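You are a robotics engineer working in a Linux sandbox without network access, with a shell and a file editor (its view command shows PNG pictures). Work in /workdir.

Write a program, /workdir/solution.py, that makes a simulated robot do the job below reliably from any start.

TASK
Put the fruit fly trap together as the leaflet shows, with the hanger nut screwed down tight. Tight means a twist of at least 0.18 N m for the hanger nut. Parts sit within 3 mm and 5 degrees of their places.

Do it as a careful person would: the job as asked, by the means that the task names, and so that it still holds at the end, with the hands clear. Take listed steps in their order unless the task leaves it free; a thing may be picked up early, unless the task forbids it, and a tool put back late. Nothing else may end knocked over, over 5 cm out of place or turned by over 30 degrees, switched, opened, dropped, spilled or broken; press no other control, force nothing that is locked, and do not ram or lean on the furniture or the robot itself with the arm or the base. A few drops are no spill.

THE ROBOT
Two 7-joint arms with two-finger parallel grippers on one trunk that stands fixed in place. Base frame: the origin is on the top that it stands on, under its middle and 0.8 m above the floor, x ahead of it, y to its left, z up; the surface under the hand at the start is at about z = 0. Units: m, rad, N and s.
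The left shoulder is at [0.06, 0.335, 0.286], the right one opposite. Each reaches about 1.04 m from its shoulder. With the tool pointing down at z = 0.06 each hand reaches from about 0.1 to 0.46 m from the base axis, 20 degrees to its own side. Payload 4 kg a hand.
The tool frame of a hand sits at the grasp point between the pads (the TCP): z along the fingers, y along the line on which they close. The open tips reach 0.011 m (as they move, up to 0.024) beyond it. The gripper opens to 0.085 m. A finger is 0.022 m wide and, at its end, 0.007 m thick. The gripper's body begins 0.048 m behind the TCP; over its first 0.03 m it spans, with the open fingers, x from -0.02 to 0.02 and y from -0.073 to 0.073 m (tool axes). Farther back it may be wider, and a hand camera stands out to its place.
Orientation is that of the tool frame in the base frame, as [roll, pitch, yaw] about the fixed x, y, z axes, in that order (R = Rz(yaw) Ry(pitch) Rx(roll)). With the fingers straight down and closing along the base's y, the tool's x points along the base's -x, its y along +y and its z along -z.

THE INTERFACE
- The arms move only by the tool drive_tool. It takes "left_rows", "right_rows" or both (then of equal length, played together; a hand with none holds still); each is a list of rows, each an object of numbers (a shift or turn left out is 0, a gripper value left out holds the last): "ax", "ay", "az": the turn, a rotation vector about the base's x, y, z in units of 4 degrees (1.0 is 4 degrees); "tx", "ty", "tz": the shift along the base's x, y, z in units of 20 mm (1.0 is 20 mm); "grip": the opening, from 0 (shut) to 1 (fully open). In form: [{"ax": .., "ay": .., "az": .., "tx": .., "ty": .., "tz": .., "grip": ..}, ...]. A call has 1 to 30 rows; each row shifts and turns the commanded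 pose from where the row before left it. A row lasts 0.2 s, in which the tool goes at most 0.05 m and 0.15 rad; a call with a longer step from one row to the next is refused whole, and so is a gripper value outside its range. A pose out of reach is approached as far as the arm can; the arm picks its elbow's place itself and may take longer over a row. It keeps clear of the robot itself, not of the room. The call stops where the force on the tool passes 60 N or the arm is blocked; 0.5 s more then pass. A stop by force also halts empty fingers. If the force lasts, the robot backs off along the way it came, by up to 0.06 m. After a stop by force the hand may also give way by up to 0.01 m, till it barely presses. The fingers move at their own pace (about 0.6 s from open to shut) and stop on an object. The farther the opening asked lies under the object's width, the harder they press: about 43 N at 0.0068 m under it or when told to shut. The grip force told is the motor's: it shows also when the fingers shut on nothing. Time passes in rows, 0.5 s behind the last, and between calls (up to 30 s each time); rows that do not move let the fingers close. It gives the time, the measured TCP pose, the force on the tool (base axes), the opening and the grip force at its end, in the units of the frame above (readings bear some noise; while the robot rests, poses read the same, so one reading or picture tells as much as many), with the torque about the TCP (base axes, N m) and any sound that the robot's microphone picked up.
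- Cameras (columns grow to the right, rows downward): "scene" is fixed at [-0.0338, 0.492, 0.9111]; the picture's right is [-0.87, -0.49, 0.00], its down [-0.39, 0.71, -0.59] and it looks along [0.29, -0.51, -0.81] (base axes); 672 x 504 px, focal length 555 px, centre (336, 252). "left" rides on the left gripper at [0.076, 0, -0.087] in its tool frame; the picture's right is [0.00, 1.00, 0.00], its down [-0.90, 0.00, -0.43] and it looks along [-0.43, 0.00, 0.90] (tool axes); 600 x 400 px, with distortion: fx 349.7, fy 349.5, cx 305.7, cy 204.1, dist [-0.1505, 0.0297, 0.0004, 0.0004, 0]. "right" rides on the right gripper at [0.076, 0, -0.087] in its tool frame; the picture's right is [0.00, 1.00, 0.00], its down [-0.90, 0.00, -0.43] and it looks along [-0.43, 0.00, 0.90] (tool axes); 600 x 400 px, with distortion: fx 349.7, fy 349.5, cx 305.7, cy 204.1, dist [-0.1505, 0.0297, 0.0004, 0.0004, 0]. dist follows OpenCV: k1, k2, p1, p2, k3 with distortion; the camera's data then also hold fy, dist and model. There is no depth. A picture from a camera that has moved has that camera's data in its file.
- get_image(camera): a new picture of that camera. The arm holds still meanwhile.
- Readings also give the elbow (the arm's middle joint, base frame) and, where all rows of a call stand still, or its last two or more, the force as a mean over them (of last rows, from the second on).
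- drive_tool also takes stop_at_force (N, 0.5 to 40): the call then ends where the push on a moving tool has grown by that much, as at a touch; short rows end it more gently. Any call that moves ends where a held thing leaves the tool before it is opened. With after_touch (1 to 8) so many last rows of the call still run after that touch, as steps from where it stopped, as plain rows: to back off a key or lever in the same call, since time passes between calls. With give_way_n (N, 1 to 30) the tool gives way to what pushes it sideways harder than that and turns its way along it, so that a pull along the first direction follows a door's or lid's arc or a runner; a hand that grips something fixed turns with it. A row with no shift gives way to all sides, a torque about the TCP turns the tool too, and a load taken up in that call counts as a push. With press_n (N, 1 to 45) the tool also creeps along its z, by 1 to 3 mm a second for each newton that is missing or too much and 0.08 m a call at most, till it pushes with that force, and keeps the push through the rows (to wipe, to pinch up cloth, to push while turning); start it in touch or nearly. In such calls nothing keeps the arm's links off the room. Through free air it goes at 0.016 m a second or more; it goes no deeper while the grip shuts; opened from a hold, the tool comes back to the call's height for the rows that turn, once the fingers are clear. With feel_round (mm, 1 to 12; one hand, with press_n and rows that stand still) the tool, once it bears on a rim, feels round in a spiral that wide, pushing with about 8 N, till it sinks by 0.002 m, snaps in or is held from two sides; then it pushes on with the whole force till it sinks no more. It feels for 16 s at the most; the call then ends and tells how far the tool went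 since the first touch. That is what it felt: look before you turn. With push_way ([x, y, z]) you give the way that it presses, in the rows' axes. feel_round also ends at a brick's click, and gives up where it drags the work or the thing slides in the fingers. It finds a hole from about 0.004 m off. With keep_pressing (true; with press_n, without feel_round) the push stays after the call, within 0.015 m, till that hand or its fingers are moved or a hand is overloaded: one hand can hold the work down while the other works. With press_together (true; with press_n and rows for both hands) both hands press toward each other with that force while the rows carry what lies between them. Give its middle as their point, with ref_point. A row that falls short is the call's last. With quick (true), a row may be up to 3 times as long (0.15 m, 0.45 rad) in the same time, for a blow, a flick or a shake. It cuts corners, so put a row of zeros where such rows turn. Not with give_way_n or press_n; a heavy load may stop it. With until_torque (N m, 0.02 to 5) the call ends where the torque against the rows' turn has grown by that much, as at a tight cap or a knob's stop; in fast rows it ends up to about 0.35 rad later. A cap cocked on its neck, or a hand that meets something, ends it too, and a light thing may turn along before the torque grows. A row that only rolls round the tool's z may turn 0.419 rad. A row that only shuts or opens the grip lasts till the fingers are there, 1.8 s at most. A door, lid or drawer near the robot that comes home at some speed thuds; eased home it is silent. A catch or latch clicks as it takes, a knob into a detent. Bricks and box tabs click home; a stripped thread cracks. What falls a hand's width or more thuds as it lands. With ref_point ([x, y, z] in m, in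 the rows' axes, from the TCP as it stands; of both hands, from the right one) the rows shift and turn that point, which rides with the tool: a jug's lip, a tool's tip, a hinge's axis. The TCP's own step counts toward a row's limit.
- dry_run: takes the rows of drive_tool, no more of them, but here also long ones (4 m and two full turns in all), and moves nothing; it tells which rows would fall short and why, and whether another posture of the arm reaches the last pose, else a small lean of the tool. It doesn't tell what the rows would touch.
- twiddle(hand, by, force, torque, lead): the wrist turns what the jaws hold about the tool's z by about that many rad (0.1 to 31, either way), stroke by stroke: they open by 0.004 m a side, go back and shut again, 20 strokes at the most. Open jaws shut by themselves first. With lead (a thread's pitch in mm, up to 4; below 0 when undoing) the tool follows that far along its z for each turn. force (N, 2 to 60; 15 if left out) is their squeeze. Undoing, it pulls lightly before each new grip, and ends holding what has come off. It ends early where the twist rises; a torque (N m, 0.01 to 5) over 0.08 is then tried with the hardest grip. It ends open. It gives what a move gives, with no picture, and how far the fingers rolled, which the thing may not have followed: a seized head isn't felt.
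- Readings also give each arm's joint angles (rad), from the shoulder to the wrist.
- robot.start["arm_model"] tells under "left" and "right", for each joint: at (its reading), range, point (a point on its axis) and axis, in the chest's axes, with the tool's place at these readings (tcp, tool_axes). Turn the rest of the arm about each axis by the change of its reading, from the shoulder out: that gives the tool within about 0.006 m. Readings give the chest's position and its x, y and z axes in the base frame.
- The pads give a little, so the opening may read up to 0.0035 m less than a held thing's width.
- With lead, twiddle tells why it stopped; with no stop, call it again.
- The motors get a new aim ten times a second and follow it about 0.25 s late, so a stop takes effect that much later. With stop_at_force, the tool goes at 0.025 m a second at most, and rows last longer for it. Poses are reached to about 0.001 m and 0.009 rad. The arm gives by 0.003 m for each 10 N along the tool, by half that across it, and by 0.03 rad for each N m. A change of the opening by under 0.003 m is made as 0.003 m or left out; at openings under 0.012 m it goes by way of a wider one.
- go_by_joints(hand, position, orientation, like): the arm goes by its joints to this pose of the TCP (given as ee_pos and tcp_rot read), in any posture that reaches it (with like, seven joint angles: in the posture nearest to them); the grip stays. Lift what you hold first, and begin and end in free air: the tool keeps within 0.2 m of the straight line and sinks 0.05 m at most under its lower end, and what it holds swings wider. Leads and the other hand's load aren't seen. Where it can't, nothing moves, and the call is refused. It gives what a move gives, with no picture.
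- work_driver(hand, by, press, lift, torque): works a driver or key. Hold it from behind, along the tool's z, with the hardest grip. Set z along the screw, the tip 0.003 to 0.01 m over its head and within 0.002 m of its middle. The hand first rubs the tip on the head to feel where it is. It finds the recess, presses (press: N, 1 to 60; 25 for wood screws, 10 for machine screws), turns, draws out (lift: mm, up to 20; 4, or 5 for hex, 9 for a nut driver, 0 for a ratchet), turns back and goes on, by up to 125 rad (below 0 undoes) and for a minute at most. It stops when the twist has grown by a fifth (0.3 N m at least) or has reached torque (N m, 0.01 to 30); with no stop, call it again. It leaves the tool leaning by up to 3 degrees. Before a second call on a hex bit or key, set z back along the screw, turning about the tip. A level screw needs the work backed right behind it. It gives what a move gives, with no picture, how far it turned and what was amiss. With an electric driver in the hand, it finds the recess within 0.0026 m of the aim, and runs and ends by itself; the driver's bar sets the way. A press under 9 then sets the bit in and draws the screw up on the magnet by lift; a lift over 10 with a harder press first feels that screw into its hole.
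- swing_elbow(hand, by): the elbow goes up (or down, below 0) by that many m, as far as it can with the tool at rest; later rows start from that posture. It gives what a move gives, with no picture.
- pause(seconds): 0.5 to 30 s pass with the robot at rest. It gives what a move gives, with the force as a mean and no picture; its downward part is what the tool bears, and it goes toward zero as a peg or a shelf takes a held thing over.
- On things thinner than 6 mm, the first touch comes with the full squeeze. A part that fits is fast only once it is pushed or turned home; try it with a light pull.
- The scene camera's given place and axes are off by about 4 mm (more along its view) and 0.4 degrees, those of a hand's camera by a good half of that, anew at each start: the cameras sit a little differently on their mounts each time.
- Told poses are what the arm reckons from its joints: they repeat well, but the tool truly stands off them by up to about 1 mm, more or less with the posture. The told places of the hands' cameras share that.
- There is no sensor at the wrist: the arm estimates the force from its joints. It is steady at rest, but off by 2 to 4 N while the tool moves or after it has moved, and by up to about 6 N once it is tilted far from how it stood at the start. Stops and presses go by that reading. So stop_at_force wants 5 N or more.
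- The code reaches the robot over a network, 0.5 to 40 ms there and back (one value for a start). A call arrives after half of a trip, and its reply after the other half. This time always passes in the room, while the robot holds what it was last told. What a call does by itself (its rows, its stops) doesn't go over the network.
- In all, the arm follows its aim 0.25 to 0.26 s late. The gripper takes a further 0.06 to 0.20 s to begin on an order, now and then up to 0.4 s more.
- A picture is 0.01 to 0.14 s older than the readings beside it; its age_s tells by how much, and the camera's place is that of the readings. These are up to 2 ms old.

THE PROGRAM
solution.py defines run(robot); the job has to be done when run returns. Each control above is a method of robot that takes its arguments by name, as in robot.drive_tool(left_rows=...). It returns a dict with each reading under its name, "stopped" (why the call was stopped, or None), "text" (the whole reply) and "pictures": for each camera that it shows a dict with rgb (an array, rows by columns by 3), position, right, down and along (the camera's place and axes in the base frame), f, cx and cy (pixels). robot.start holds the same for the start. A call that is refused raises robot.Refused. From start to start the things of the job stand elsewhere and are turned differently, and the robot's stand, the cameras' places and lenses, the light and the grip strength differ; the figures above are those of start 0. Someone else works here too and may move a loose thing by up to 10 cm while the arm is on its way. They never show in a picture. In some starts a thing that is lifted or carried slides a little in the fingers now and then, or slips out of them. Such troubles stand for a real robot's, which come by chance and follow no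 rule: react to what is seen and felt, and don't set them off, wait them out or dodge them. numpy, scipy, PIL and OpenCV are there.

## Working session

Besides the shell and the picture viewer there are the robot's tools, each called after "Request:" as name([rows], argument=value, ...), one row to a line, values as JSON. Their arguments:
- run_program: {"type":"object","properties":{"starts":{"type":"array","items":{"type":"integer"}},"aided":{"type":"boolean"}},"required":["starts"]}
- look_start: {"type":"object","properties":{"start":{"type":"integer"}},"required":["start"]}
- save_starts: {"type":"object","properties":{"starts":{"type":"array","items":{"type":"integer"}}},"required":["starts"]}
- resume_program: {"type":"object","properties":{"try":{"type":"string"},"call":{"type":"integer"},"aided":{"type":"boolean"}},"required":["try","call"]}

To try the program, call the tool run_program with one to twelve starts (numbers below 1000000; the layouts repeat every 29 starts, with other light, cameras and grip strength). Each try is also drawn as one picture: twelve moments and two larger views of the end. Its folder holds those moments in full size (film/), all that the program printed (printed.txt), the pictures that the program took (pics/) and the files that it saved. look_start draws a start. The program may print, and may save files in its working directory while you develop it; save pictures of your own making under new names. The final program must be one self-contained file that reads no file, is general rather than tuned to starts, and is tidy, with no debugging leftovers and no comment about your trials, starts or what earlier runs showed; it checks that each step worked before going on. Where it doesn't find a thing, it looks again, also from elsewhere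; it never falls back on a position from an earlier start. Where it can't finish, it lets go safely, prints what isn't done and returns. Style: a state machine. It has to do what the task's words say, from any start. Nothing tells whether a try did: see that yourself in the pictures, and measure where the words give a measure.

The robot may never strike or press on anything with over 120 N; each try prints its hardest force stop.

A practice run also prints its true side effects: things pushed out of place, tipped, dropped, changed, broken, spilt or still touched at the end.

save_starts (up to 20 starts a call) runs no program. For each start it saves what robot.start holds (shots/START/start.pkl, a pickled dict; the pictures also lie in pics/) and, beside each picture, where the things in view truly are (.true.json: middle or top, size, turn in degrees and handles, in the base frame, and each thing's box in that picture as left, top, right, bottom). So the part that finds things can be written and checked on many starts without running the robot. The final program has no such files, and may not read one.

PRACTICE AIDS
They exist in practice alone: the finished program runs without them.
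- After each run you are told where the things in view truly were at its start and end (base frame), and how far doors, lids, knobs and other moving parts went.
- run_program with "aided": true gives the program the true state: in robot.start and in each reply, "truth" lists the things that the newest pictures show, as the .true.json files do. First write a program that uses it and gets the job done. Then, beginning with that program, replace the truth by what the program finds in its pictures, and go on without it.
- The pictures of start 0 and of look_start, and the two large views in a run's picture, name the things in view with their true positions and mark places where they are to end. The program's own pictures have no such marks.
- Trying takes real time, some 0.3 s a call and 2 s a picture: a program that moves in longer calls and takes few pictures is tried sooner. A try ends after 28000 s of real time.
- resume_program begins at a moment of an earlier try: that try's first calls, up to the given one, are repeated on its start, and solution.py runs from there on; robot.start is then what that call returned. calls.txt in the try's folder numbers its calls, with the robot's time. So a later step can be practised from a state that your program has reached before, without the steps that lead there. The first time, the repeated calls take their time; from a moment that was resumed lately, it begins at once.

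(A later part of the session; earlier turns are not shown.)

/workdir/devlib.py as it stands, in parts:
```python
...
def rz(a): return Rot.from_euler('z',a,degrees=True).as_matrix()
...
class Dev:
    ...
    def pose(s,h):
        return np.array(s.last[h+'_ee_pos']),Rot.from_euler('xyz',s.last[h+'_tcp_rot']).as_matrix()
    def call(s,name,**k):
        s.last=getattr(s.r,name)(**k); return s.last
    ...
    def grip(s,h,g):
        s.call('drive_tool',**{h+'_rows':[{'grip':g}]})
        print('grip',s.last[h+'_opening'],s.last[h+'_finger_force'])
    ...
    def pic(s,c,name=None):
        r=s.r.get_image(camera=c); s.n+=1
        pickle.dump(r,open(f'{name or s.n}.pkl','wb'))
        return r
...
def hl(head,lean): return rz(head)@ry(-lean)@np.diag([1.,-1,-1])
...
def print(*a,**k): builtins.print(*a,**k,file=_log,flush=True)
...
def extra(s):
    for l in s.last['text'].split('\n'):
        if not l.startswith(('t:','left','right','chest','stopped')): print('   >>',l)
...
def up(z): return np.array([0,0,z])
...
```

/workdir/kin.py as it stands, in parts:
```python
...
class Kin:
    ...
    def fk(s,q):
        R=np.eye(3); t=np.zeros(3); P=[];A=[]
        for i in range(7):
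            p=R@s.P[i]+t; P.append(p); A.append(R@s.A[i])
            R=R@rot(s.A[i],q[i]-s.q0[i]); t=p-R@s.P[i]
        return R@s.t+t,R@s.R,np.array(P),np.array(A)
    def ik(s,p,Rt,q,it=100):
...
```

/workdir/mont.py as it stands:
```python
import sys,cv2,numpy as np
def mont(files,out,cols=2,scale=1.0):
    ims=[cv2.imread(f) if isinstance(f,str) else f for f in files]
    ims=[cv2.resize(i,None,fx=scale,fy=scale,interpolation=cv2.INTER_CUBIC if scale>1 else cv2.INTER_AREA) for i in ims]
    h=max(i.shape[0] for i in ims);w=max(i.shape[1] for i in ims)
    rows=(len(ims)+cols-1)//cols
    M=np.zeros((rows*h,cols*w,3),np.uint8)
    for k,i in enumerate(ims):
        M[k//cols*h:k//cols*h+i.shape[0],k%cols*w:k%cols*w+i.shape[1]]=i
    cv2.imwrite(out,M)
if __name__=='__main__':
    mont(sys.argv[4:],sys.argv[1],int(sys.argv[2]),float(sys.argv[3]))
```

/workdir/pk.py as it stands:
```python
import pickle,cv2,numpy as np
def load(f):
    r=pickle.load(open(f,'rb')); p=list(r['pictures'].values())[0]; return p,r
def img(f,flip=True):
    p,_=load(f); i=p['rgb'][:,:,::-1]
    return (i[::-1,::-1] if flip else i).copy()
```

```bash
cd /workdir; tail -2 runs/013_start14/calls.txt; cat > solution.py <<'E'
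import sys; sys.path.insert(0,'/workdir')
from devlib import *
def run(robot):
    d=Dev(robot); h='left'
    a=rz(133)@[1,0,0]; G=np.array([0,0,0.012])
    c=np.array([0.269,0.425,0.029])-0.009*a
    d.pick(h,c,hl(-47,0),G,0.05,'nut1'); d.held(h,'hanger nut')
    R=hl(-90,0); c=np.array([0.29,0.25,0.029]); p=c-R@G
    d.gj(h,p+up(0.05),R); d.mv(h,p+up(0.0005),step=0.005,stop_at_force=6); d.grip(h,0.5); d.mv(h,p+up(0.08)); d.truth('nut',h)
    G=np.array([0,0,0.015]); 
    d.pick(h,c+up(0.001),hl(-90,55),G,0.05,'nut2'); d.held(h,'hanger nut')
    R=hl(90,-35); c=np.array([0.29,0.25,0.015+0.0095]); p=c-R@G
    d.gj(h,p+up(0.08),R); d.pic(h,'nut3'); d.mv(h,p+up(0.01)); d.truth('nut',h); d.mv(h,p-up(0.001),step=0.002,stop_at_force=6,quiet=False); d.truth('nut',h); d.pic(h,'nut4'); d.grip(h,0.5); d.mv(h,p+up(0.1)); 
    d.truth('nut',h)
    d.gj(h,[0.27,0.25,0.1],hl(0,0)); d.truth('nut',h); d.pic(h,'nut5')
E
```

```text
130 205.9 s get_image
131 205.9 s get_image
```

Request:
resume_program(try="013_start14", call=131, aided=true)

```text
start 14: the program crashed; ended at 235 s after 22 calls; force stops 0; side effects: trap nut is still touched; picture: runs/014_start14/film.png
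truly, at the start (base frame, m): strainer disc middle [0.285, -0.195, 0.027], turned -90.0 degrees; lure holder middle [0.33, -0.288, 0.025], turned -90.0 degrees; lure ring middle [0.158, -0.268, 0.015], turned -90.0 degrees; trap sleeve middle [0.285, 0.183, 0.049], turned -90.0 degrees; entry plate middle [0.278, -0.082, 0.031], turned -73.0 degrees; rain shield middle [0.295, 0.318, 0.033], turned -90.0 degrees; hanger nut middle [0.267, 0.423, 0.029], turned 133.0 degrees; pouch top middle [0.519, -0.057, 0.127]; trap leaflet middle [0.483, 0.274, 0.167], turned -91.0 degrees; mycorrhizae pouch middle [0.459, -0.022, 0.054], turned -121.0 degrees; sack top middle [0.704, -0.195, 0.332]; worm castings sack middle [0.643, -0.171, 0.106], turned -125.0 degrees; measuring spoon middle [0.51, 0.106, 0.004], turned -25.0 degrees; trap leaflet stand middle [0.478, 0.275, 0.017], turned -90.0 degrees; trap base middle [0.285, 0.055, 0.094], turned -90.0 degrees; trap work board middle [0.285, 0.055, 0.008], turned -90.0 degrees
truly, at the end (base frame, m): strainer disc middle [0.285, 0.056, 0.043], turned -30.0 degrees; lure holder middle [0.285, 0.055, 0.065], turned 0.0 degrees; lure ring middle [0.285, 0.055, 0.074], turned -124.0 degrees; trap sleeve middle [0.285, 0.055, 0.079], turned -145.0 degrees; entry plate middle [0.285, 0.055, 0.123], turned -56.0 degrees; rain shield middle [0.284, 0.055, 0.143], turned 171.0 degrees; hanger nut middle [0.289, 0.259, 0.219], turned 0.0 degrees; trap leaflet middle [0.483, 0.274, 0.167], turned -91.0 degrees; trap leaflet stand middle [0.478, 0.275, 0.017], turned -90.0 degrees; trap base middle [0.285, 0.055, 0.094], turned -90.0 degrees; trap work board middle [0.285, 0.055, 0.008], turned -90.0 degrees; potting scoop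 middle [0.335, -0.42, 0.021], turned -28.0 degrees; pouch top middle [0.519, -0.057, 0.127]; mycorrhizae pouch middle [0.459, -0.022, 0.054], turned -121.0 degrees; grow bag rim middle [0.129, 0.636, 0.193]; sack top middle [0.704, -0.195, 0.332]
Traceback (most recent call last):
  File "solution.py", line 13, in run
    d.gj(h,p+up(0.08),R); d.pic(h,'nut3'); d.mv(h,p+up(0.01)); d.truth('nut',h); d.mv(h,p-up(0.001),step=0.002,stop_at_force=6,quiet=False); d.truth('nut',h); d.pic(h,'nut4'); d.grip(h,0.5); d.mv(h,p+up(0.1));
    ~~~~^^^^^^^^^^^^^^^^
  File "/workdir/devlib.py", line 88, in _gj
    s.go(h,p,R,**k); s.cmd[h]=(np.array(p),R)
    ~~~~^^^^^^^^^^^
  File "/workdir/devlib.py", line 53, in _go
    s.call('go_by_joints',hand=h,position=[float(x) for x in p],orientation=Rot.from_matrix(R).as_euler('xyz').tolist(),like=best[1].tolist())
    ~~~~~~^^^^^^^^^^^^^^^^^^^^^^^^^^^^^^^^^^^^^^^^^^^^^^^^^^^^^^^^^^^^^^^^^^^^^^^^^^^^^^^^^^^^^^^^^^^^^^^^^^^^^^^^^^^^^^^^^^^^^^^^^^^^^^^^^^^^
  File "/workdir/devlib.py", line 16, in call
    s.last=getattr(s.r,name)(**k); return s.last
           ~~~~~~~~~~~~~~~~~^^^^^
Refused: it found no way there; nothing moved
```

```bash
cd /workdir; cat $(ls -d runs/*|tail -1)/log.txt | grep -v '^go\|leaflet\|board' | cut -c1-130
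```

```text
grip 0.0272 36.6
F [1.4, 0.3, -0.4]
held hanger nut [-0.0091  0.0006  0.0122] 90
grip 0.0423 0.0
  truth hanger nut [0.289, 0.259, 0.029] yaw 0.0 tilt 90 [0.012, 0.045]
grip 0.0272 36.9
F [-1.0, 2.1, -1.1]
held hanger nut [-0.0065  0.0006  0.0083] 90
```

```bash
cd /workdir; grep '^go' runs/014_start14/log.txt; tail -1 runs/014_start14/calls.txt; python3 - <<'E'
import pickle,numpy as np,os
os.chdir('/tmp')
import sys; sys.path.insert(0,'/workdir')
from devlib import hl,up
from kin import *
np.set_printoptions(precision=3,suppress=True,linewidth=150)
s=pickle.load(open('/workdir/shots/14/start.pkl','rb'))
def path(k,a,b):
    for u in np.linspace(0,1,7):
        t,R,P,A=k.fk(a+(b-a)*u); print(t,'wrist',P[5],'elbow',P[3])
k=Kin(s,'right'); a=np.array([-0.255,0.36,-1.368,1.929,0.393,1.166,2.231])
path(k,a,np.array([1.06193634,0.26626312,-0.42335584,2.08461313,1.00753799,0.79315075,1.30264379]))
print()
path(k,a,np.array([0.66, 0.199, -0.689, 2.203, 1.105, 0.518, 1.609]))
k=Kin(s,'left'); R=hl(90,-35); p=np.array([0.29,0.25,0.1045])-R@[0,0,0.015]
for sd in [np.array([a,0.3,0,1.9,0,1,b]) for a in (-0.8,0.8) for b in (-1.5,1.5)]: print(k.ik(p,R,sd))
E
```

```text
go left dt 3.2 err [-0.1 -0.1  0.2] 0.15 got [-0.995, 0.094, -0.637, 2.34, 0.086, 0.731, 1.117] None
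go left dt 3.5 err [-0.4 -0.5 -0.5] 0.26 got [-0.096, 0.344, -0.527, 2.431, 0.403, 0.447, 0.794] None
go left dt 4.8 err [ 0.3 -0.3  0.5] 0.24 got [-1.34, 0.82, -0.956, 2.325, -0.305, 0.759, 2.258] None
152 234.4 s get_image
[ 0.28  -0.099  0.25 ] wrist [ 0.278 -0.098  0.56 ] elbow [ 0.195 -0.376  0.682]
[ 0.291 -0.083  0.233] wrist [ 0.257 -0.071  0.54 ] elbow [ 0.196 -0.344  0.684]
[ 0.299 -0.063  0.221] wrist [ 0.231 -0.049  0.523] elbow [ 0.19  -0.315  0.686]
[ 0.303 -0.039  0.215] wrist [ 0.203 -0.031  0.508] elbow [ 0.178 -0.288  0.687]
[ 0.301 -0.011  0.214] wrist [ 0.172 -0.019  0.495] elbow [ 0.161 -0.266  0.689]
[0.293 0.02  0.218] wrist [ 0.142 -0.011  0.486] elbow [ 0.14  -0.249  0.691]
[0.277 0.052 0.224] wrist [ 0.111 -0.008  0.478] elbow [ 0.118 -0.238  0.692]

[ 0.28  -0.099  0.25 ] wrist [ 0.278 -0.098  0.56 ] elbow [ 0.195 -0.376  0.682]
[ 0.299 -0.082  0.234] wrist [ 0.257 -0.082  0.541] elbow [ 0.19  -0.353  0.685]
[ 0.313 -0.061  0.225] wrist [ 0.234 -0.07   0.524] elbow [ 0.182 -0.333  0.689]
[ 0.319 -0.035  0.221] wrist [ 0.211 -0.063  0.51 ] elbow [ 0.17  -0.316  0.692]
[ 0.316 -0.006  0.221] wrist [ 0.188 -0.059  0.498] elbow [ 0.157 -0.302  0.694]
[0.303 0.023 0.222] wrist [ 0.165 -0.059  0.487] elbow [ 0.142 -0.293  0.697]
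[0.279 0.05  0.224] wrist [ 0.144 -0.063  0.479] elbow [ 0.127 -0.287  0.699]
(array([-0.671,  0.429, -0.299,  2.447, -0.747,  0.674, -0.506]), np.float64(4.824614595554915e-16))
(array([-0.554,  0.413, -0.149,  2.451, -0.802,  0.721, -0.433]), np.float64(1.4662748816728932e-16))
(array([-0.527,  0.411, -0.116,  2.452, -0.813,  0.731, -0.418]), np.float64(3.7779634461045645e-16))
(array([-0.468,  0.407, -0.04 ,  2.454, -0.835,  0.755, -0.386]), np.float64(4.496417184265093e-16))
```

```bash
cd /workdir; cat > solution.py <<'E'
import sys; sys.path.insert(0,'/workdir')
from devlib import *
def run(robot):
    d=Dev(robot); h='left'
    G=np.array([0,0,0.015])
    R=hl(90,-35); c=np.array([0.32,0.25,0.015+0.0095]); p=c-R@G
    d.gj(h,p+up(0.08),R); d.pic(h,'nut3'); d.mv(h,p+up(0.01)); d.truth('nut',h); d.mv(h,p-up(0.001),step=0.002,stop_at_force=6,quiet=False); d.truth('nut',h); d.pic(h,'nut4'); d.grip(h,0.5); d.mv(h,p+up(0.1)); 
    d.gj(h,[0.31,0.25,0.1],hl(0,0)); d.pic(h,'nut5')
    c=np.array(d.where('hanger nut',h)['centre']); print(c)
    R=hl(0,0); p=np.r_[c[:2],0.015+0.003+0.0242]
    d.mv(h,p+up(0.03),R); d.pic(h,'nut6'); d.mv(h,p,step=0.005,stop_at_force=6); d.grip(h,0); d.mv(h,p+up(0.2)); G=d.held(h,'hanger nut'); d.pic(h,'nut7')
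    b=np.array([0.285,0.055,0.172+0.0185+0.004])
    d.gj(h,b-R@G+up(0.02),R); d.pic(h,'nut8'); d.mv(h,b-R@G); d.pic(h,'nut9')
    d.mv(h,b-R@G-up(0.016),step=0.001,stop_at_force=5,quiet=False); d.truth('nut',h); d.pic(h,'nut10'); print(d.last['text'])
E
```

```text
(no output)
```

Request:
resume_program(try="014_start14", call=152, aided=true)

```text
start 14: the program crashed; ended at 235 s after 1 calls; force stops 0; side effects: trap nut is still touched; picture: runs/015_start14/film.png
truly, at the start (base frame, m): strainer disc middle [0.285, -0.195, 0.027], turned -90.0 degrees; lure holder middle [0.33, -0.288, 0.025], turned -90.0 degrees; lure ring middle [0.158, -0.268, 0.015], turned -90.0 degrees; trap sleeve middle [0.285, 0.183, 0.049], turned -90.0 degrees; entry plate middle [0.278, -0.082, 0.031], turned -73.0 degrees; rain shield middle [0.295, 0.318, 0.033], turned -90.0 degrees; hanger nut middle [0.267, 0.423, 0.029], turned 133.0 degrees; pouch top middle [0.519, -0.057, 0.127]; trap leaflet middle [0.483, 0.274, 0.167], turned -91.0 degrees; mycorrhizae pouch middle [0.459, -0.022, 0.054], turned -121.0 degrees; sack top middle [0.704, -0.195, 0.332]; worm castings sack middle [0.643, -0.171, 0.106], turned -125.0 degrees; measuring spoon middle [0.51, 0.106, 0.004], turned -25.0 degrees; trap leaflet stand middle [0.478, 0.275, 0.017], turned -90.0 degrees; trap base middle [0.285, 0.055, 0.094], turned -90.0 degrees; trap work board middle [0.285, 0.055, 0.008], turned -90.0 degrees
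truly, at the end (base frame, m): strainer disc middle [0.285, 0.056, 0.043], turned -30.0 degrees; lure holder middle [0.285, 0.055, 0.065], turned 0.0 degrees; lure ring middle [0.285, 0.055, 0.074], turned -124.0 degrees; trap sleeve middle [0.285, 0.055, 0.079], turned -145.0 degrees; entry plate middle [0.285, 0.055, 0.123], turned -56.0 degrees; rain shield middle [0.284, 0.055, 0.143], turned 171.0 degrees; hanger nut middle [0.289, 0.259, 0.219], turned 0.0 degrees; trap leaflet middle [0.483, 0.274, 0.167], turned -91.0 degrees; trap leaflet stand middle [0.478, 0.275, 0.017], turned -90.0 degrees; trap base middle [0.285, 0.055, 0.094], turned -90.0 degrees; trap work board middle [0.285, 0.055, 0.008], turned -90.0 degrees; potting scoop middle [0.335, -0.42, 0.021], turned -28.0 degrees; pouch top middle [0.519, -0.057, 0.127]; mycorrhizae pouch middle [0.459, -0.022, 0.054], turned -121.0 degrees; grow bag rim middle [0.129, 0.636, 0.193]; sack top middle [0.704, -0.195, 0.332]
Traceback (most recent call last):
  File "solution.py", line 7, in run
    d.gj(h,p+up(0.08),R); d.pic(h,'nut3'); d.mv(h,p+up(0.01)); d.truth('nut',h); d.mv(h,p-up(0.001),step=0.002,stop_at_force=6,quiet=False); d.truth('nut',h); d.pic(h,'nut4'); d.grip(h,0.5); d.mv(h,p+up(0.1));
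    ~~~~^^^^^^^^^^^^^^^^
  File "/workdir/devlib.py", line 88, in _gj
    s.go(h,p,R,**k); s.cmd[h]=(np.array(p),R)
    ~~~~^^^^^^^^^^^
  File "/workdir/devlib.py", line 53, in _go
    s.call('go_by_joints',hand=h,position=[float(x) for x in p],orientation=Rot.from_matrix(R).as_euler('xyz').tolist(),like=best[1].tolist())
    ~~~~~~^^^^^^^^^^^^^^^^^^^^^^^^^^^^^^^^^^^^^^^^^^^^^^^^^^^^^^^^^^^^^^^^^^^^^^^^^^^^^^^^^^^^^^^^^^^^^^^^^^^^^^^^^^^^^^^^^^^^^^^^^^^^^^^^^^^^
  File "/workdir/devlib.py", line 16, in call
    s.last=getattr(s.r,name)(**k); return s.last
           ~~~~~~~~~~~~~~~~~^^^^^
Refused: it found no way there; nothing moved
```

```bash
cd /workdir; D=$(ls -d runs/*|tail -1); cat $D/log.txt | grep -v '^right\|^chest' | cut -c1-150; tail -1 $D/calls.txt; python3 - $D <<'E'
import sys
from pk import *
from mont import mont
ims=[img(sys.argv[1]+f'/nut{n}.pkl')[0:300,100:500] for n in (4,5,6,8,9,10)]
mont(ims,'v/a.png',3,1.4)
E
```

```text
152 234.4 s get_imageTraceback (most recent call last):
  File "<stdin>", line 4, in <module>
  File "/workdir/pk.py", line 5, in img
    p,_=load(f); i=p['rgb'][:,:,::-1]
        ~~~~^^^
  File "/workdir/pk.py", line 3, in load
    r=pickle.load(open(f,'rb')); p=list(r['pictures'].values())[0]; return p,r
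                  ~~~~^^^^^^^^
FileNotFoundError: [Errno 2] No such file or directory: 'runs/015_start14/nut4.pkl'
```

View /workdir/v/a.png

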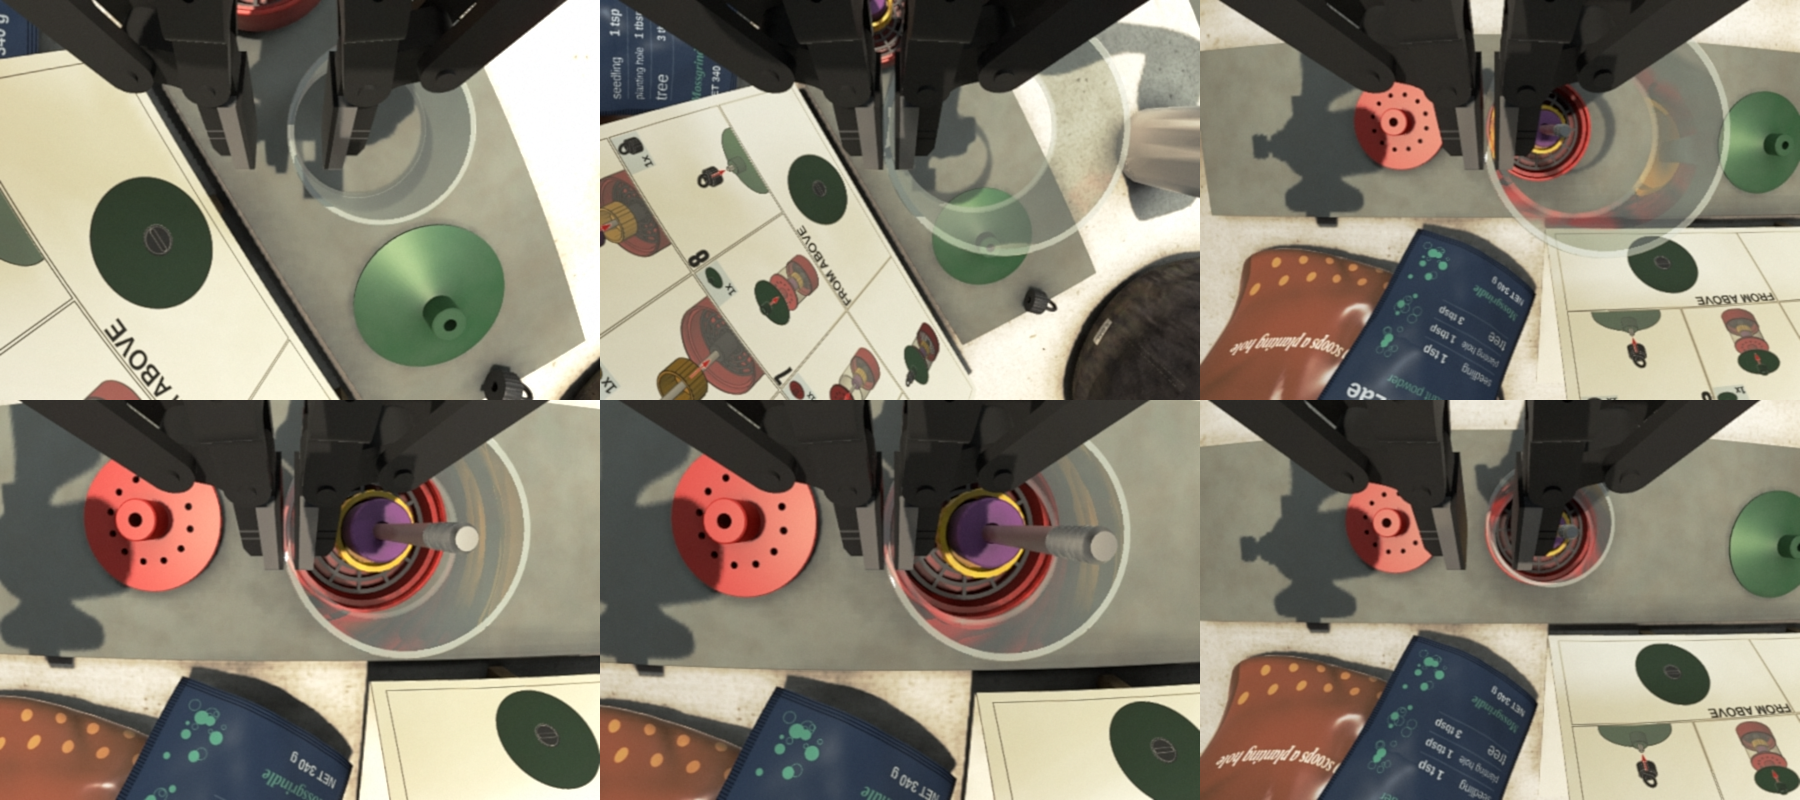

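```bash
cd /workdir; cat > solution.py <<'E'
import sys; sys.path.insert(0,'/workdir')
from devlib import *
def run(robot):
    d=Dev(robot); h='left'; k=Kin(robot.start,h)
    p0,R0=d.pose(h); q0=np.array(d.last[h+'_joint angles']); print(p0,q0)
    def tr(tag,p,R,like=True,back=True,q=None):
        if q is None: q,e=k.ik(np.array(p),R,np.array([0,0.3,0,1.9,0,1,0.]))
        kw={'like':q.tolist()} if like else {}
        try:
            t=d.last['t']; d.call('go_by_joints',hand=h,position=[float(x) for x in p],orientation=Rot.from_matrix(R).as_euler('xyz').tolist(),**kw)
            print(tag,'OK',round(d.last['t']-t,1),np.round(q,2),np.round(d.last[h+'_joint angles'],2),d.last['stopped']); extra(d)
        except robot.Refused as e:
            print(tag,'REF',np.round(q,2),e); return
        if back: tr('  back',p0,R0,back=False,q=q0)
    for z in (0.12,0.16,0.22):
        tr(f'z{z}',[0.32,0.25,z],hl(90,-35))
    tr('nolike',[0.32,0.25,0.12],hl(90,-35),like=False)
    for z in (0.06,0.12): tr(f'vert z{z}',[0.32,0.25,z],hl(90,0))
    tr('via',[0.32,0.25,0.2],hl(90,0),back=False)
    for z in (0.16,0.12,0.08): tr(f'z{z}',[0.32,0.25,z],hl(90,-35),back=False)
    tr('up',[0.32,0.25,0.25],hl(0,0),back=False)
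    for x in (0.29,0.27,0.26,0.25,0.24): tr(f'x{x}',[x,0.25,0.09],hl(0,0),back=False)
    tr('up',[0.32,0.25,0.3],hl(0,0),back=False)
    for x in (0.2,0.17,0.14,0.11,0.08): tr(f'mast x{x}',[x,0.0,0.3],hl(0,0),back=False)
    for x in (0.2,0.17,0.14,0.11,0.08): tr(f'mast low x{x}',[x,0.0,0.1],hl(90,0),back=False)
E
```

```text
(no output)
```

Request:
resume_program(try="014_start14", call=152)

```text
start 14: the program ran to its end; ended at 261 s after 27 calls; force stops 0; side effects: trap nut is still touched; picture: runs/016_start14/film.png
truly, at the start (base frame, m): strainer disc middle [0.285, -0.195, 0.027], turned -90.0 degrees; lure holder middle [0.33, -0.288, 0.025], turned -90.0 degrees; lure ring middle [0.158, -0.268, 0.015], turned -90.0 degrees; trap sleeve middle [0.285, 0.183, 0.049], turned -90.0 degrees; entry plate middle [0.278, -0.082, 0.031], turned -73.0 degrees; rain shield middle [0.295, 0.318, 0.033], turned -90.0 degrees; hanger nut middle [0.267, 0.423, 0.029], turned 133.0 degrees; pouch top middle [0.519, -0.057, 0.127]; trap leaflet middle [0.483, 0.274, 0.167], turned -91.0 degrees; mycorrhizae pouch middle [0.459, -0.022, 0.054], turned -121.0 degrees; sack top middle [0.704, -0.195, 0.332]; worm castings sack middle [0.643, -0.171, 0.106], turned -125.0 degrees; measuring spoon middle [0.51, 0.106, 0.004], turned -25.0 degrees; trap leaflet stand middle [0.478, 0.275, 0.017], turned -90.0 degrees; trap base middle [0.285, 0.055, 0.094], turned -90.0 degrees; trap work board middle [0.285, 0.055, 0.008], turned -90.0 degrees
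truly, at the end (base frame, m): strainer disc middle [0.285, 0.056, 0.043], turned -30.0 degrees; lure holder middle [0.285, 0.055, 0.065], turned 0.0 degrees; lure ring middle [0.285, 0.055, 0.074], turned -124.0 degrees; trap sleeve middle [0.285, 0.055, 0.079], turned -145.0 degrees; entry plate middle [0.285, 0.055, 0.123], turned -56.0 degrees; rain shield middle [0.284, 0.055, 0.143], turned 171.0 degrees; hanger nut middle [0.079, -0.006, 0.092], turned 104.0 degrees; trap base middle [0.285, 0.055, 0.094], turned -90.0 degrees; trap work board middle [0.285, 0.055, 0.008], turned -90.0 degrees; potting scoop middle [0.335, -0.42, 0.021], turned -28.0 degrees; pouch top middle [0.519, -0.057, 0.127]; mycorrhizae pouch middle [0.459, -0.022, 0.054], turned -121.0 degrees; sack top middle [0.704, -0.195, 0.332]; worm castings sack middle [0.643, -0.171, 0.106], turned -125.0 degrees; plant label middle [0.27, -0.565, 0.001], turned -75.0 degrees
```

```bash
cd /workdir; D=$(ls -d runs/*|tail -1); cat $D/log.txt | cut -c1-170
```

```text
[0.2896 0.2621 0.2283] [-1.461  0.625 -1.094  2.264 -0.401  0.991  2.213]
z0.12 REF [-0.43  0.42 -0.08  2.38 -0.83  0.76 -0.49] it found no way there; nothing moved
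z0.16 REF [-0.39  0.3  -0.04  2.33 -0.74  0.9  -0.63] it found no way there; nothing moved
z0.22 REF [-0.3   0.15  0.07  2.24 -0.65  1.11 -0.79] it found no way there; nothing moved
nolike REF [-0.43  0.42 -0.08  2.38 -0.83  0.76 -0.49] it found no way there; nothing moved
vert z0.06 REF [ 0.42  0.43  0.17  2.4  -0.22  0.32 -1.63] it found no way there; nothing moved
vert z0.12 REF [ 0.47  0.24  0.21  2.33 -0.09  0.57 -1.76] it found no way there; nothing moved
via REF [ 0.4   0.06  0.11  2.18 -0.01  0.9  -1.85] it found no way there; nothing moved
z0.16 REF [-0.39  0.3  -0.04  2.33 -0.74  0.9  -0.63] it found no way there; nothing moved
z0.12 REF [-0.43  0.42 -0.08  2.38 -0.83  0.76 -0.49] it found no way there; nothing moved
z0.08 REF [-0.43  0.56 -0.09  2.41 -0.97  0.65 -0.3 ] it found no way there; nothing moved
up REF [ 0.17 -0.01 -0.12  2.07 -0.    1.08 -0.29] it found no way there; nothing moved
x0.29 REF [ 0.15  0.3  -0.22  2.44  0.16  0.41 -0.51] it found no way there; nothing moved
x0.27 REF [ 0.11  0.28 -0.3   2.49  0.22  0.39 -0.61] it found no way there; nothing moved
x0.26 REF [ 0.09  0.27 -0.34  2.5   0.24  0.37 -0.65] it found no way there; nothing moved
x0.25 REF [ 0.08  0.26 -0.37  2.5   0.26  0.37 -0.68] it found no way there; nothing moved
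x0.24 REF [ 0.06  0.25 -0.41  2.5   0.28  0.36 -0.72] it found no way there; nothing moved
up OK 10.9 [ 0.17 -0.06 -0.11  1.94 -0.01  1.26 -0.28] [ 0.05 -0.06 -0.23  1.94 -0.01  1.26 -0.27] None
mast x0.2 OK 3.5 [ 0.85  0.16 -0.37  1.72  0.06  1.27 -1.23] [ 0.81  0.16 -0.42  1.73  0.07  1.27 -1.24] None
mast x0.17 OK 1.0 [ 0.86  0.14 -0.44  1.75  0.06  1.27 -1.32] [ 0.85  0.13 -0.45  1.75  0.06  1.26 -1.31] None
mast x0.14 OK 1.0 [ 0.86  0.12 -0.53  1.77  0.07  1.27 -1.4 ] [ 0.9   0.12 -0.48  1.78  0.06  1.26 -1.39] None
mast x0.11 OK 1.0 [ 0.87  0.12 -0.6   1.78  0.07  1.26 -1.49] [ 0.87  0.11 -0.6   1.78  0.07  1.26 -1.49] None
mast x0.08 OK 1.0 [ 0.91  0.11 -0.67  1.79  0.07  1.26 -1.59] [ 0.93  0.11 -0.64  1.8   0.07  1.26 -1.58] None
mast low x0.2 OK 4.5 [ 1.71  0.51  0.74  2.11 -0.53  0.71 -2.18] [ 1.7   0.51  0.73  2.11 -0.52  0.7  -2.2 ] None
mast low x0.17 OK 1.0 [ 1.83  0.51  0.79  2.15 -0.56  0.7  -2.22] [ 1.82  0.5   0.78  2.15 -0.55  0.7  -2.24] None
mast low x0.14 OK 1.1 [ 1.95  0.51  0.84  2.17 -0.59  0.7  -2.27] [ 1.94  0.5   0.82  2.17 -0.58  0.7  -2.29] None
mast low x0.11 OK 1.0 [ 2.07  0.51  0.88  2.19 -0.62  0.71 -2.33] [ 2.06  0.5   0.87  2.19 -0.61  0.7  -2.34] None
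mast low x0.08 OK 1.1 [ 2.18  0.52  0.92  2.2  -0.64  0.72 -2.39] [ 2.17  0.51  0.9   2.2  -0.63  0.71 -2.4 ] None
```

```bash
cd /workdir; python3 - <<'E'
import pickle,numpy as np,os
from kin import *
np.set_printoptions(precision=3,suppress=True,linewidth=150)
s=pickle.load(open('/workdir/shots/14/start.pkl','rb'))
def path(k,a,b):
    for u in np.linspace(0,1,7):
        t,R,P,A=k.fk(a+(np.array(b)-a)*u); print(t,'cam',t+R@[0.09,0,-0.09],'wrist',P[5])
    print()
k=Kin(s,'left'); a=np.array([-1.461,0.625,-1.094,2.264,-0.401,0.991,2.213])
path(k,a,[0.17,-0.01,-0.12,2.07,0,1.08,-0.29]); path(k,a,[0.05,-0.06,-0.23,1.94,-0.01,1.26,-0.27]); path(k,a,[0.15,0.3,-0.22,2.44,0.16,0.41,-0.51])
E
```

```text
[0.29  0.262 0.228] cam [0.29  0.284 0.353] wrist [0.291 0.515 0.406]
[0.279 0.258 0.198] cam [0.321 0.257 0.318] wrist [0.328 0.473 0.415]
[0.274 0.262 0.181] cam [0.346 0.24  0.284] wrist [0.353 0.426 0.432]
[0.279 0.267 0.179] cam [0.367 0.235 0.265] wrist [0.365 0.375 0.456]
[0.291 0.269 0.191] cam [0.388 0.238 0.267] wrist [0.362 0.326 0.486]
[0.307 0.263 0.215] cam [0.404 0.244 0.294] wrist [0.347 0.283 0.521]
[0.321 0.251 0.249] cam [0.41  0.251 0.339] wrist [0.32  0.251 0.559]

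[0.29  0.262 0.228] cam [0.29  0.284 0.353] wrist [0.291 0.515 0.406]
[0.283 0.261 0.206] cam [0.324 0.26  0.327] wrist [0.33  0.477 0.423]
[0.283 0.264 0.197] cam [0.352 0.243 0.302] wrist [0.359 0.431 0.447]
[0.289 0.268 0.203] cam [0.376 0.236 0.29 ] wrist [0.373 0.38  0.479]
[0.301 0.268 0.223] cam [0.397 0.237 0.301] wrist [0.371 0.329 0.519]
[0.313 0.261 0.257] cam [0.41  0.242 0.336] wrist [0.353 0.283 0.563]
[0.32 0.25 0.3 ] cam [0.41  0.249 0.39 ] wrist [0.32  0.249 0.609]

[0.29  0.262 0.228] cam [0.29  0.284 0.353] wrist [0.291 0.515 0.406]
[0.271 0.253 0.177] cam [0.315 0.251 0.297] wrist [0.316 0.467 0.396]
[0.257 0.254 0.138] cam [0.33  0.234 0.24 ] wrist [0.33  0.418 0.391]
[0.252 0.261 0.11 ] cam [0.342 0.233 0.195] wrist [0.332 0.369 0.389]
[0.258 0.267 0.094] cam [0.356 0.241 0.17 ] wrist [0.326 0.324 0.39 ]
[0.273 0.264 0.088] cam [0.371 0.248 0.168] wrist [0.311 0.284 0.394]
[0.291 0.249 0.091] cam [0.381 0.249 0.181] wrist [0.29  0.25  0.401]
```

```bash
cd /workdir; python3 - <<'E'
import pickle,numpy as np,os,re
from kin import *
np.set_printoptions(precision=3,suppress=True,linewidth=150)
s=pickle.load(open('/workdir/shots/14/start.pkl','rb'))
k=Kin(s,'left'); a=np.array([-1.461,0.625,-1.094,2.264,-0.401,0.991,2.213])
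for l in open('runs/016_start14/log.txt').read().split('\n')[1:18]:
    b=np.array(re.search(r'\[([^\]]*)\]',l).group(1).split(),float)
    F=[k.fk(a+(b-a)*u) for u in np.linspace(0,1,30)]
    T=np.array([f[0] for f in F]); C=np.array([f[0]+f[1]@[0.095,0,-0.078] for f in F])
    print(l[:16].split('[')[0].ljust(16),'sink %.3f'%(min(T[0,2],T[-1,2])-T[:,2].min()),'minz %.3f'%T[:,2].min(),'miny %.3f'%T[:,1].min(),'cam miny %.3f maxx %.3f minz %.3f'%(C[:,1].min(),C[:,0].max(),C[:,2].min()),'j4',b[3],'dq',np.abs(b-a).max().round(2))
E
```

```text
z0.12 REF        sink 0.000 minz 0.120 miny 0.240 cam miny 0.264 maxx 0.399 minz 0.130 j4 2.38 dq 2.7
z0.16 REF        sink 0.001 minz 0.159 miny 0.246 cam miny 0.264 maxx 0.395 minz 0.167 j4 2.33 dq 2.84
z0.22 REF        sink 0.028 minz 0.191 miny 0.249 cam miny 0.265 maxx 0.392 minz 0.209 j4 2.24 dq 3.0
nolike REF       sink 0.000 minz 0.120 miny 0.240 cam miny 0.264 maxx 0.399 minz 0.130 j4 2.38 dq 2.7
vert z0.06 REF   sink 0.003 minz 0.057 miny 0.243 cam miny 0.244 maxx 0.383 minz 0.111 j4 2.4 dq 3.84
vert z0.12 REF   sink 0.016 minz 0.105 miny 0.250 cam miny 0.245 maxx 0.379 minz 0.149 j4 2.33 dq 3.97
via REF          sink 0.049 minz 0.153 miny 0.249 cam miny 0.246 maxx 0.385 minz 0.194 j4 2.18 dq 4.06
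z0.16 REF        sink 0.001 minz 0.159 miny 0.246 cam miny 0.264 maxx 0.395 minz 0.167 j4 2.33 dq 2.84
z0.12 REF        sink 0.000 minz 0.120 miny 0.240 cam miny 0.264 maxx 0.399 minz 0.130 j4 2.38 dq 2.7
z0.08 REF        sink 0.000 minz 0.080 miny 0.230 cam miny 0.264 maxx 0.407 minz 0.089 j4 2.41 dq 2.51
up REF           sink 0.050 minz 0.178 miny 0.251 cam miny 0.227 maxx 0.415 minz 0.252 j4 2.07 dq 2.5
x0.29 REF        sink 0.003 minz 0.088 miny 0.249 cam miny 0.223 maxx 0.386 minz 0.154 j4 2.44 dq 2.72
x0.27 REF        sink 0.002 minz 0.089 miny 0.249 cam miny 0.221 maxx 0.366 minz 0.154 j4 2.49 dq 2.82
x0.26 REF        sink 0.003 minz 0.090 miny 0.244 cam miny 0.221 maxx 0.365 minz 0.157 j4 2.5 dq 2.86
x0.25 REF        sink 0.003 minz 0.092 miny 0.240 cam miny 0.220 maxx 0.365 minz 0.160 j4 2.5 dq 2.89
x0.24 REF        sink 0.004 minz 0.095 miny 0.234 cam miny 0.220 maxx 0.367 minz 0.164 j4 2.5 dq 2.93
up OK 10.9       sink 0.034 minz 0.194 miny 0.250 cam miny 0.228 maxx 0.418 minz 0.275 j4 1.94 dq 2.49
```

```bash
cd /workdir
cat > solution.py <<'E'
import sys; sys.path.insert(0,'/workdir')
from devlib import *
def run(robot):
    d=Dev(robot); h='left'
    G=np.array([0,0,0.015])
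    d.mv(h,[0.3,0.25,0.25],hl(-90,0)); d.mv(h,[0.3,0.25,0.25],hl(0,0)); d.mv(h,[0.3,0.25,0.25],hl(90,0))
    R=hl(90,-35); c=np.array([0.32,0.25,0.015+0.0095]); p=c-R@G
    d.mv(h,p+up(0.08),R); d.pic(h,'nut3'); d.mv(h,p+up(0.01)); d.truth('nut',h); d.mv(h,p-up(0.001),step=0.002,stop_at_force=6,quiet=False); d.truth('nut',h); d.pic(h,'nut4'); d.grip(h,0.5); d.mv(h,p+up(0.1)); 
    d.mv(h,[0.31,0.25,0.1],hl(0,0)); d.pic(h,'nut5')
    c=np.array(d.where('hanger nut',h)['centre']); print(c)
    R=hl(0,0); p=np.r_[c[:2],0.015+0.003+0.0242]
    d.mv(h,p+up(0.03),R); d.pic(h,'nut6'); d.mv(h,p,step=0.005,stop_at_force=6); d.grip(h,0); d.mv(h,p+up(0.2)); G=d.held(h,'hanger nut'); d.pic(h,'nut7')
    b=np.array([0.285,0.055,0.172+0.0185+0.004])
    d.mv(h,b-R@G+up(0.02),R); d.pic(h,'nut8'); d.mv(h,b-R@G); d.pic(h,'nut9')
    d.mv(h,b-R@G-up(0.016),step=0.001,stop_at_force=5,quiet=False); d.truth('nut',h); d.pic(h,'nut10'); print(d.last['text'])
E
```

```text
(no output)
```

Request:
resume_program(try="014_start14", call=152, aided=true)

```text
start 14: the program ran to its end; ended at 265 s after 29 calls; force stops 0; side effects: trap nut is still touched; picture: runs/017_start14/film.png
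truly, at the start (base frame, m): strainer disc middle [0.285, -0.195, 0.027], turned -90.0 degrees; lure holder middle [0.33, -0.288, 0.025], turned -90.0 degrees; lure ring middle [0.158, -0.268, 0.015], turned -90.0 degrees; trap sleeve middle [0.285, 0.183, 0.049], turned -90.0 degrees; entry plate middle [0.278, -0.082, 0.031], turned -73.0 degrees; rain shield middle [0.295, 0.318, 0.033], turned -90.0 degrees; hanger nut middle [0.267, 0.423, 0.029], turned 133.0 degrees; pouch top middle [0.519, -0.057, 0.127]; trap leaflet middle [0.483, 0.274, 0.167], turned -91.0 degrees; mycorrhizae pouch middle [0.459, -0.022, 0.054], turned -121.0 degrees; sack top middle [0.704, -0.195, 0.332]; worm castings sack middle [0.643, -0.171, 0.106], turned -125.0 degrees; measuring spoon middle [0.51, 0.106, 0.004], turned -25.0 degrees; trap leaflet stand middle [0.478, 0.275, 0.017], turned -90.0 degrees; trap base middle [0.285, 0.055, 0.094], turned -90.0 degrees; trap work board middle [0.285, 0.055, 0.008], turned -90.0 degrees
truly, at the end (base frame, m): strainer disc middle [0.285, 0.056, 0.043], turned -30.0 degrees; lure holder middle [0.285, 0.055, 0.065], turned 0.0 degrees; lure ring middle [0.284, 0.055, 0.074], turned -124.0 degrees; trap sleeve middle [0.284, 0.056, 0.079], turned -145.0 degrees; entry plate middle [0.284, 0.056, 0.123], turned -56.0 degrees; rain shield middle [0.284, 0.056, 0.143], turned 171.0 degrees; hanger nut middle [0.285, 0.056, 0.187], turned 103.0 degrees; trap base middle [0.285, 0.056, 0.094], turned -90.0 degrees; trap work board middle [0.285, 0.055, 0.008], turned -90.0 degrees; mycorrhizae pouch middle [0.459, -0.022, 0.054], turned -121.0 degrees; pouch top middle [0.519, -0.057, 0.127]; trap leaflet middle [0.483, 0.274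, 0.167], turned -91.0 degrees; potting scoop middle [0.335, -0.42, 0.021], turned -28.0 degrees; trap leaflet stand middle [0.478, 0.275, 0.017], turned -90.0 degrees; sack top middle [0.704, -0.195, 0.332]; worm castings sack middle [0.643, -0.171, 0.106], turned -125.0 degrees
```

```bash
cd /workdir; D=$(ls -d runs/*|tail -1); cat $D/log.txt | grep -v '^right\|^chest' | cut -c1-150; tail -1 $D/calls.txt; rm v/a.png; python3 - $D <<'E'
import sys
from pk import *
from mont import mont
ims=[img(sys.argv[1]+f'/nut{n}.pkl')[0:300,100:500] for n in (4,5,6,8,9,10)]
mont(ims,'v/a.png',3,1.4)
E
```

```text
  truth hanger nut [0.32, 0.249, 0.044] yaw 101.0 tilt 1 [0.025, 0.062]
STOP stopped in row 6 (left hand): the force on the tool changed by as much as was asked; the c
left at [0.3201 0.2585 0.0406] err mm [ 0.1 -0.1  4.8] deg 0.42 F [-1.0, 1.4, 0.3] open 0.0272 [-2.782, -1.14, -1.883, 2.384, -1.265, 1.625, 0.309]
  truth hanger nut [0.319, 0.248, 0.038] yaw 101.0 tilt 1 [0.019, 0.057]
grip 0.0423 0.1
[0.319 0.249 0.034]
grip 0.0272 36.8
held hanger nut [0.     0.0005 0.0069] 0
STOP stopped in row 12 (left hand): the force on the tool changed by as much as was asked; the 
left at [0.2848 0.0558 0.1935] err mm [-0.2  0.3  8.1] deg 0.16 F [0.9, 1.6, 0.2] open 0.0272 [-1.368, -0.979, -1.335, 1.944, -0.939, 1.55, 0.237]
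  truth hanger nut [0.285, 0.056, 0.187] yaw 103.0 tilt 0 [0.168, 0.206]
t: 265.0
left_ee_pos: [0.2848, 0.0558, 0.1935]
left_tcp_rot: [3.142, 0.002, -0.002]
left_contact_force: [0.9, 1.6, 0.2]
left_torque: [-0.21, 0.1, -0.05]
left_opening: 0.0272
left_finger_force: 36.7
left_joint angles: [-1.368, -0.979, -1.335, 1.944, -0.939, 1.55, 0.237]
left_elbow: [-0.0209, -0.0132, 0.5159]
left joints allow a turn about the tool's z of: [3.665, -3.491]
stopped in row 12 (left hand): the force on the tool changed by as much as was asked; the commanded pose now lies on the row's line, as far along as t
181 265.0 s get_image
```

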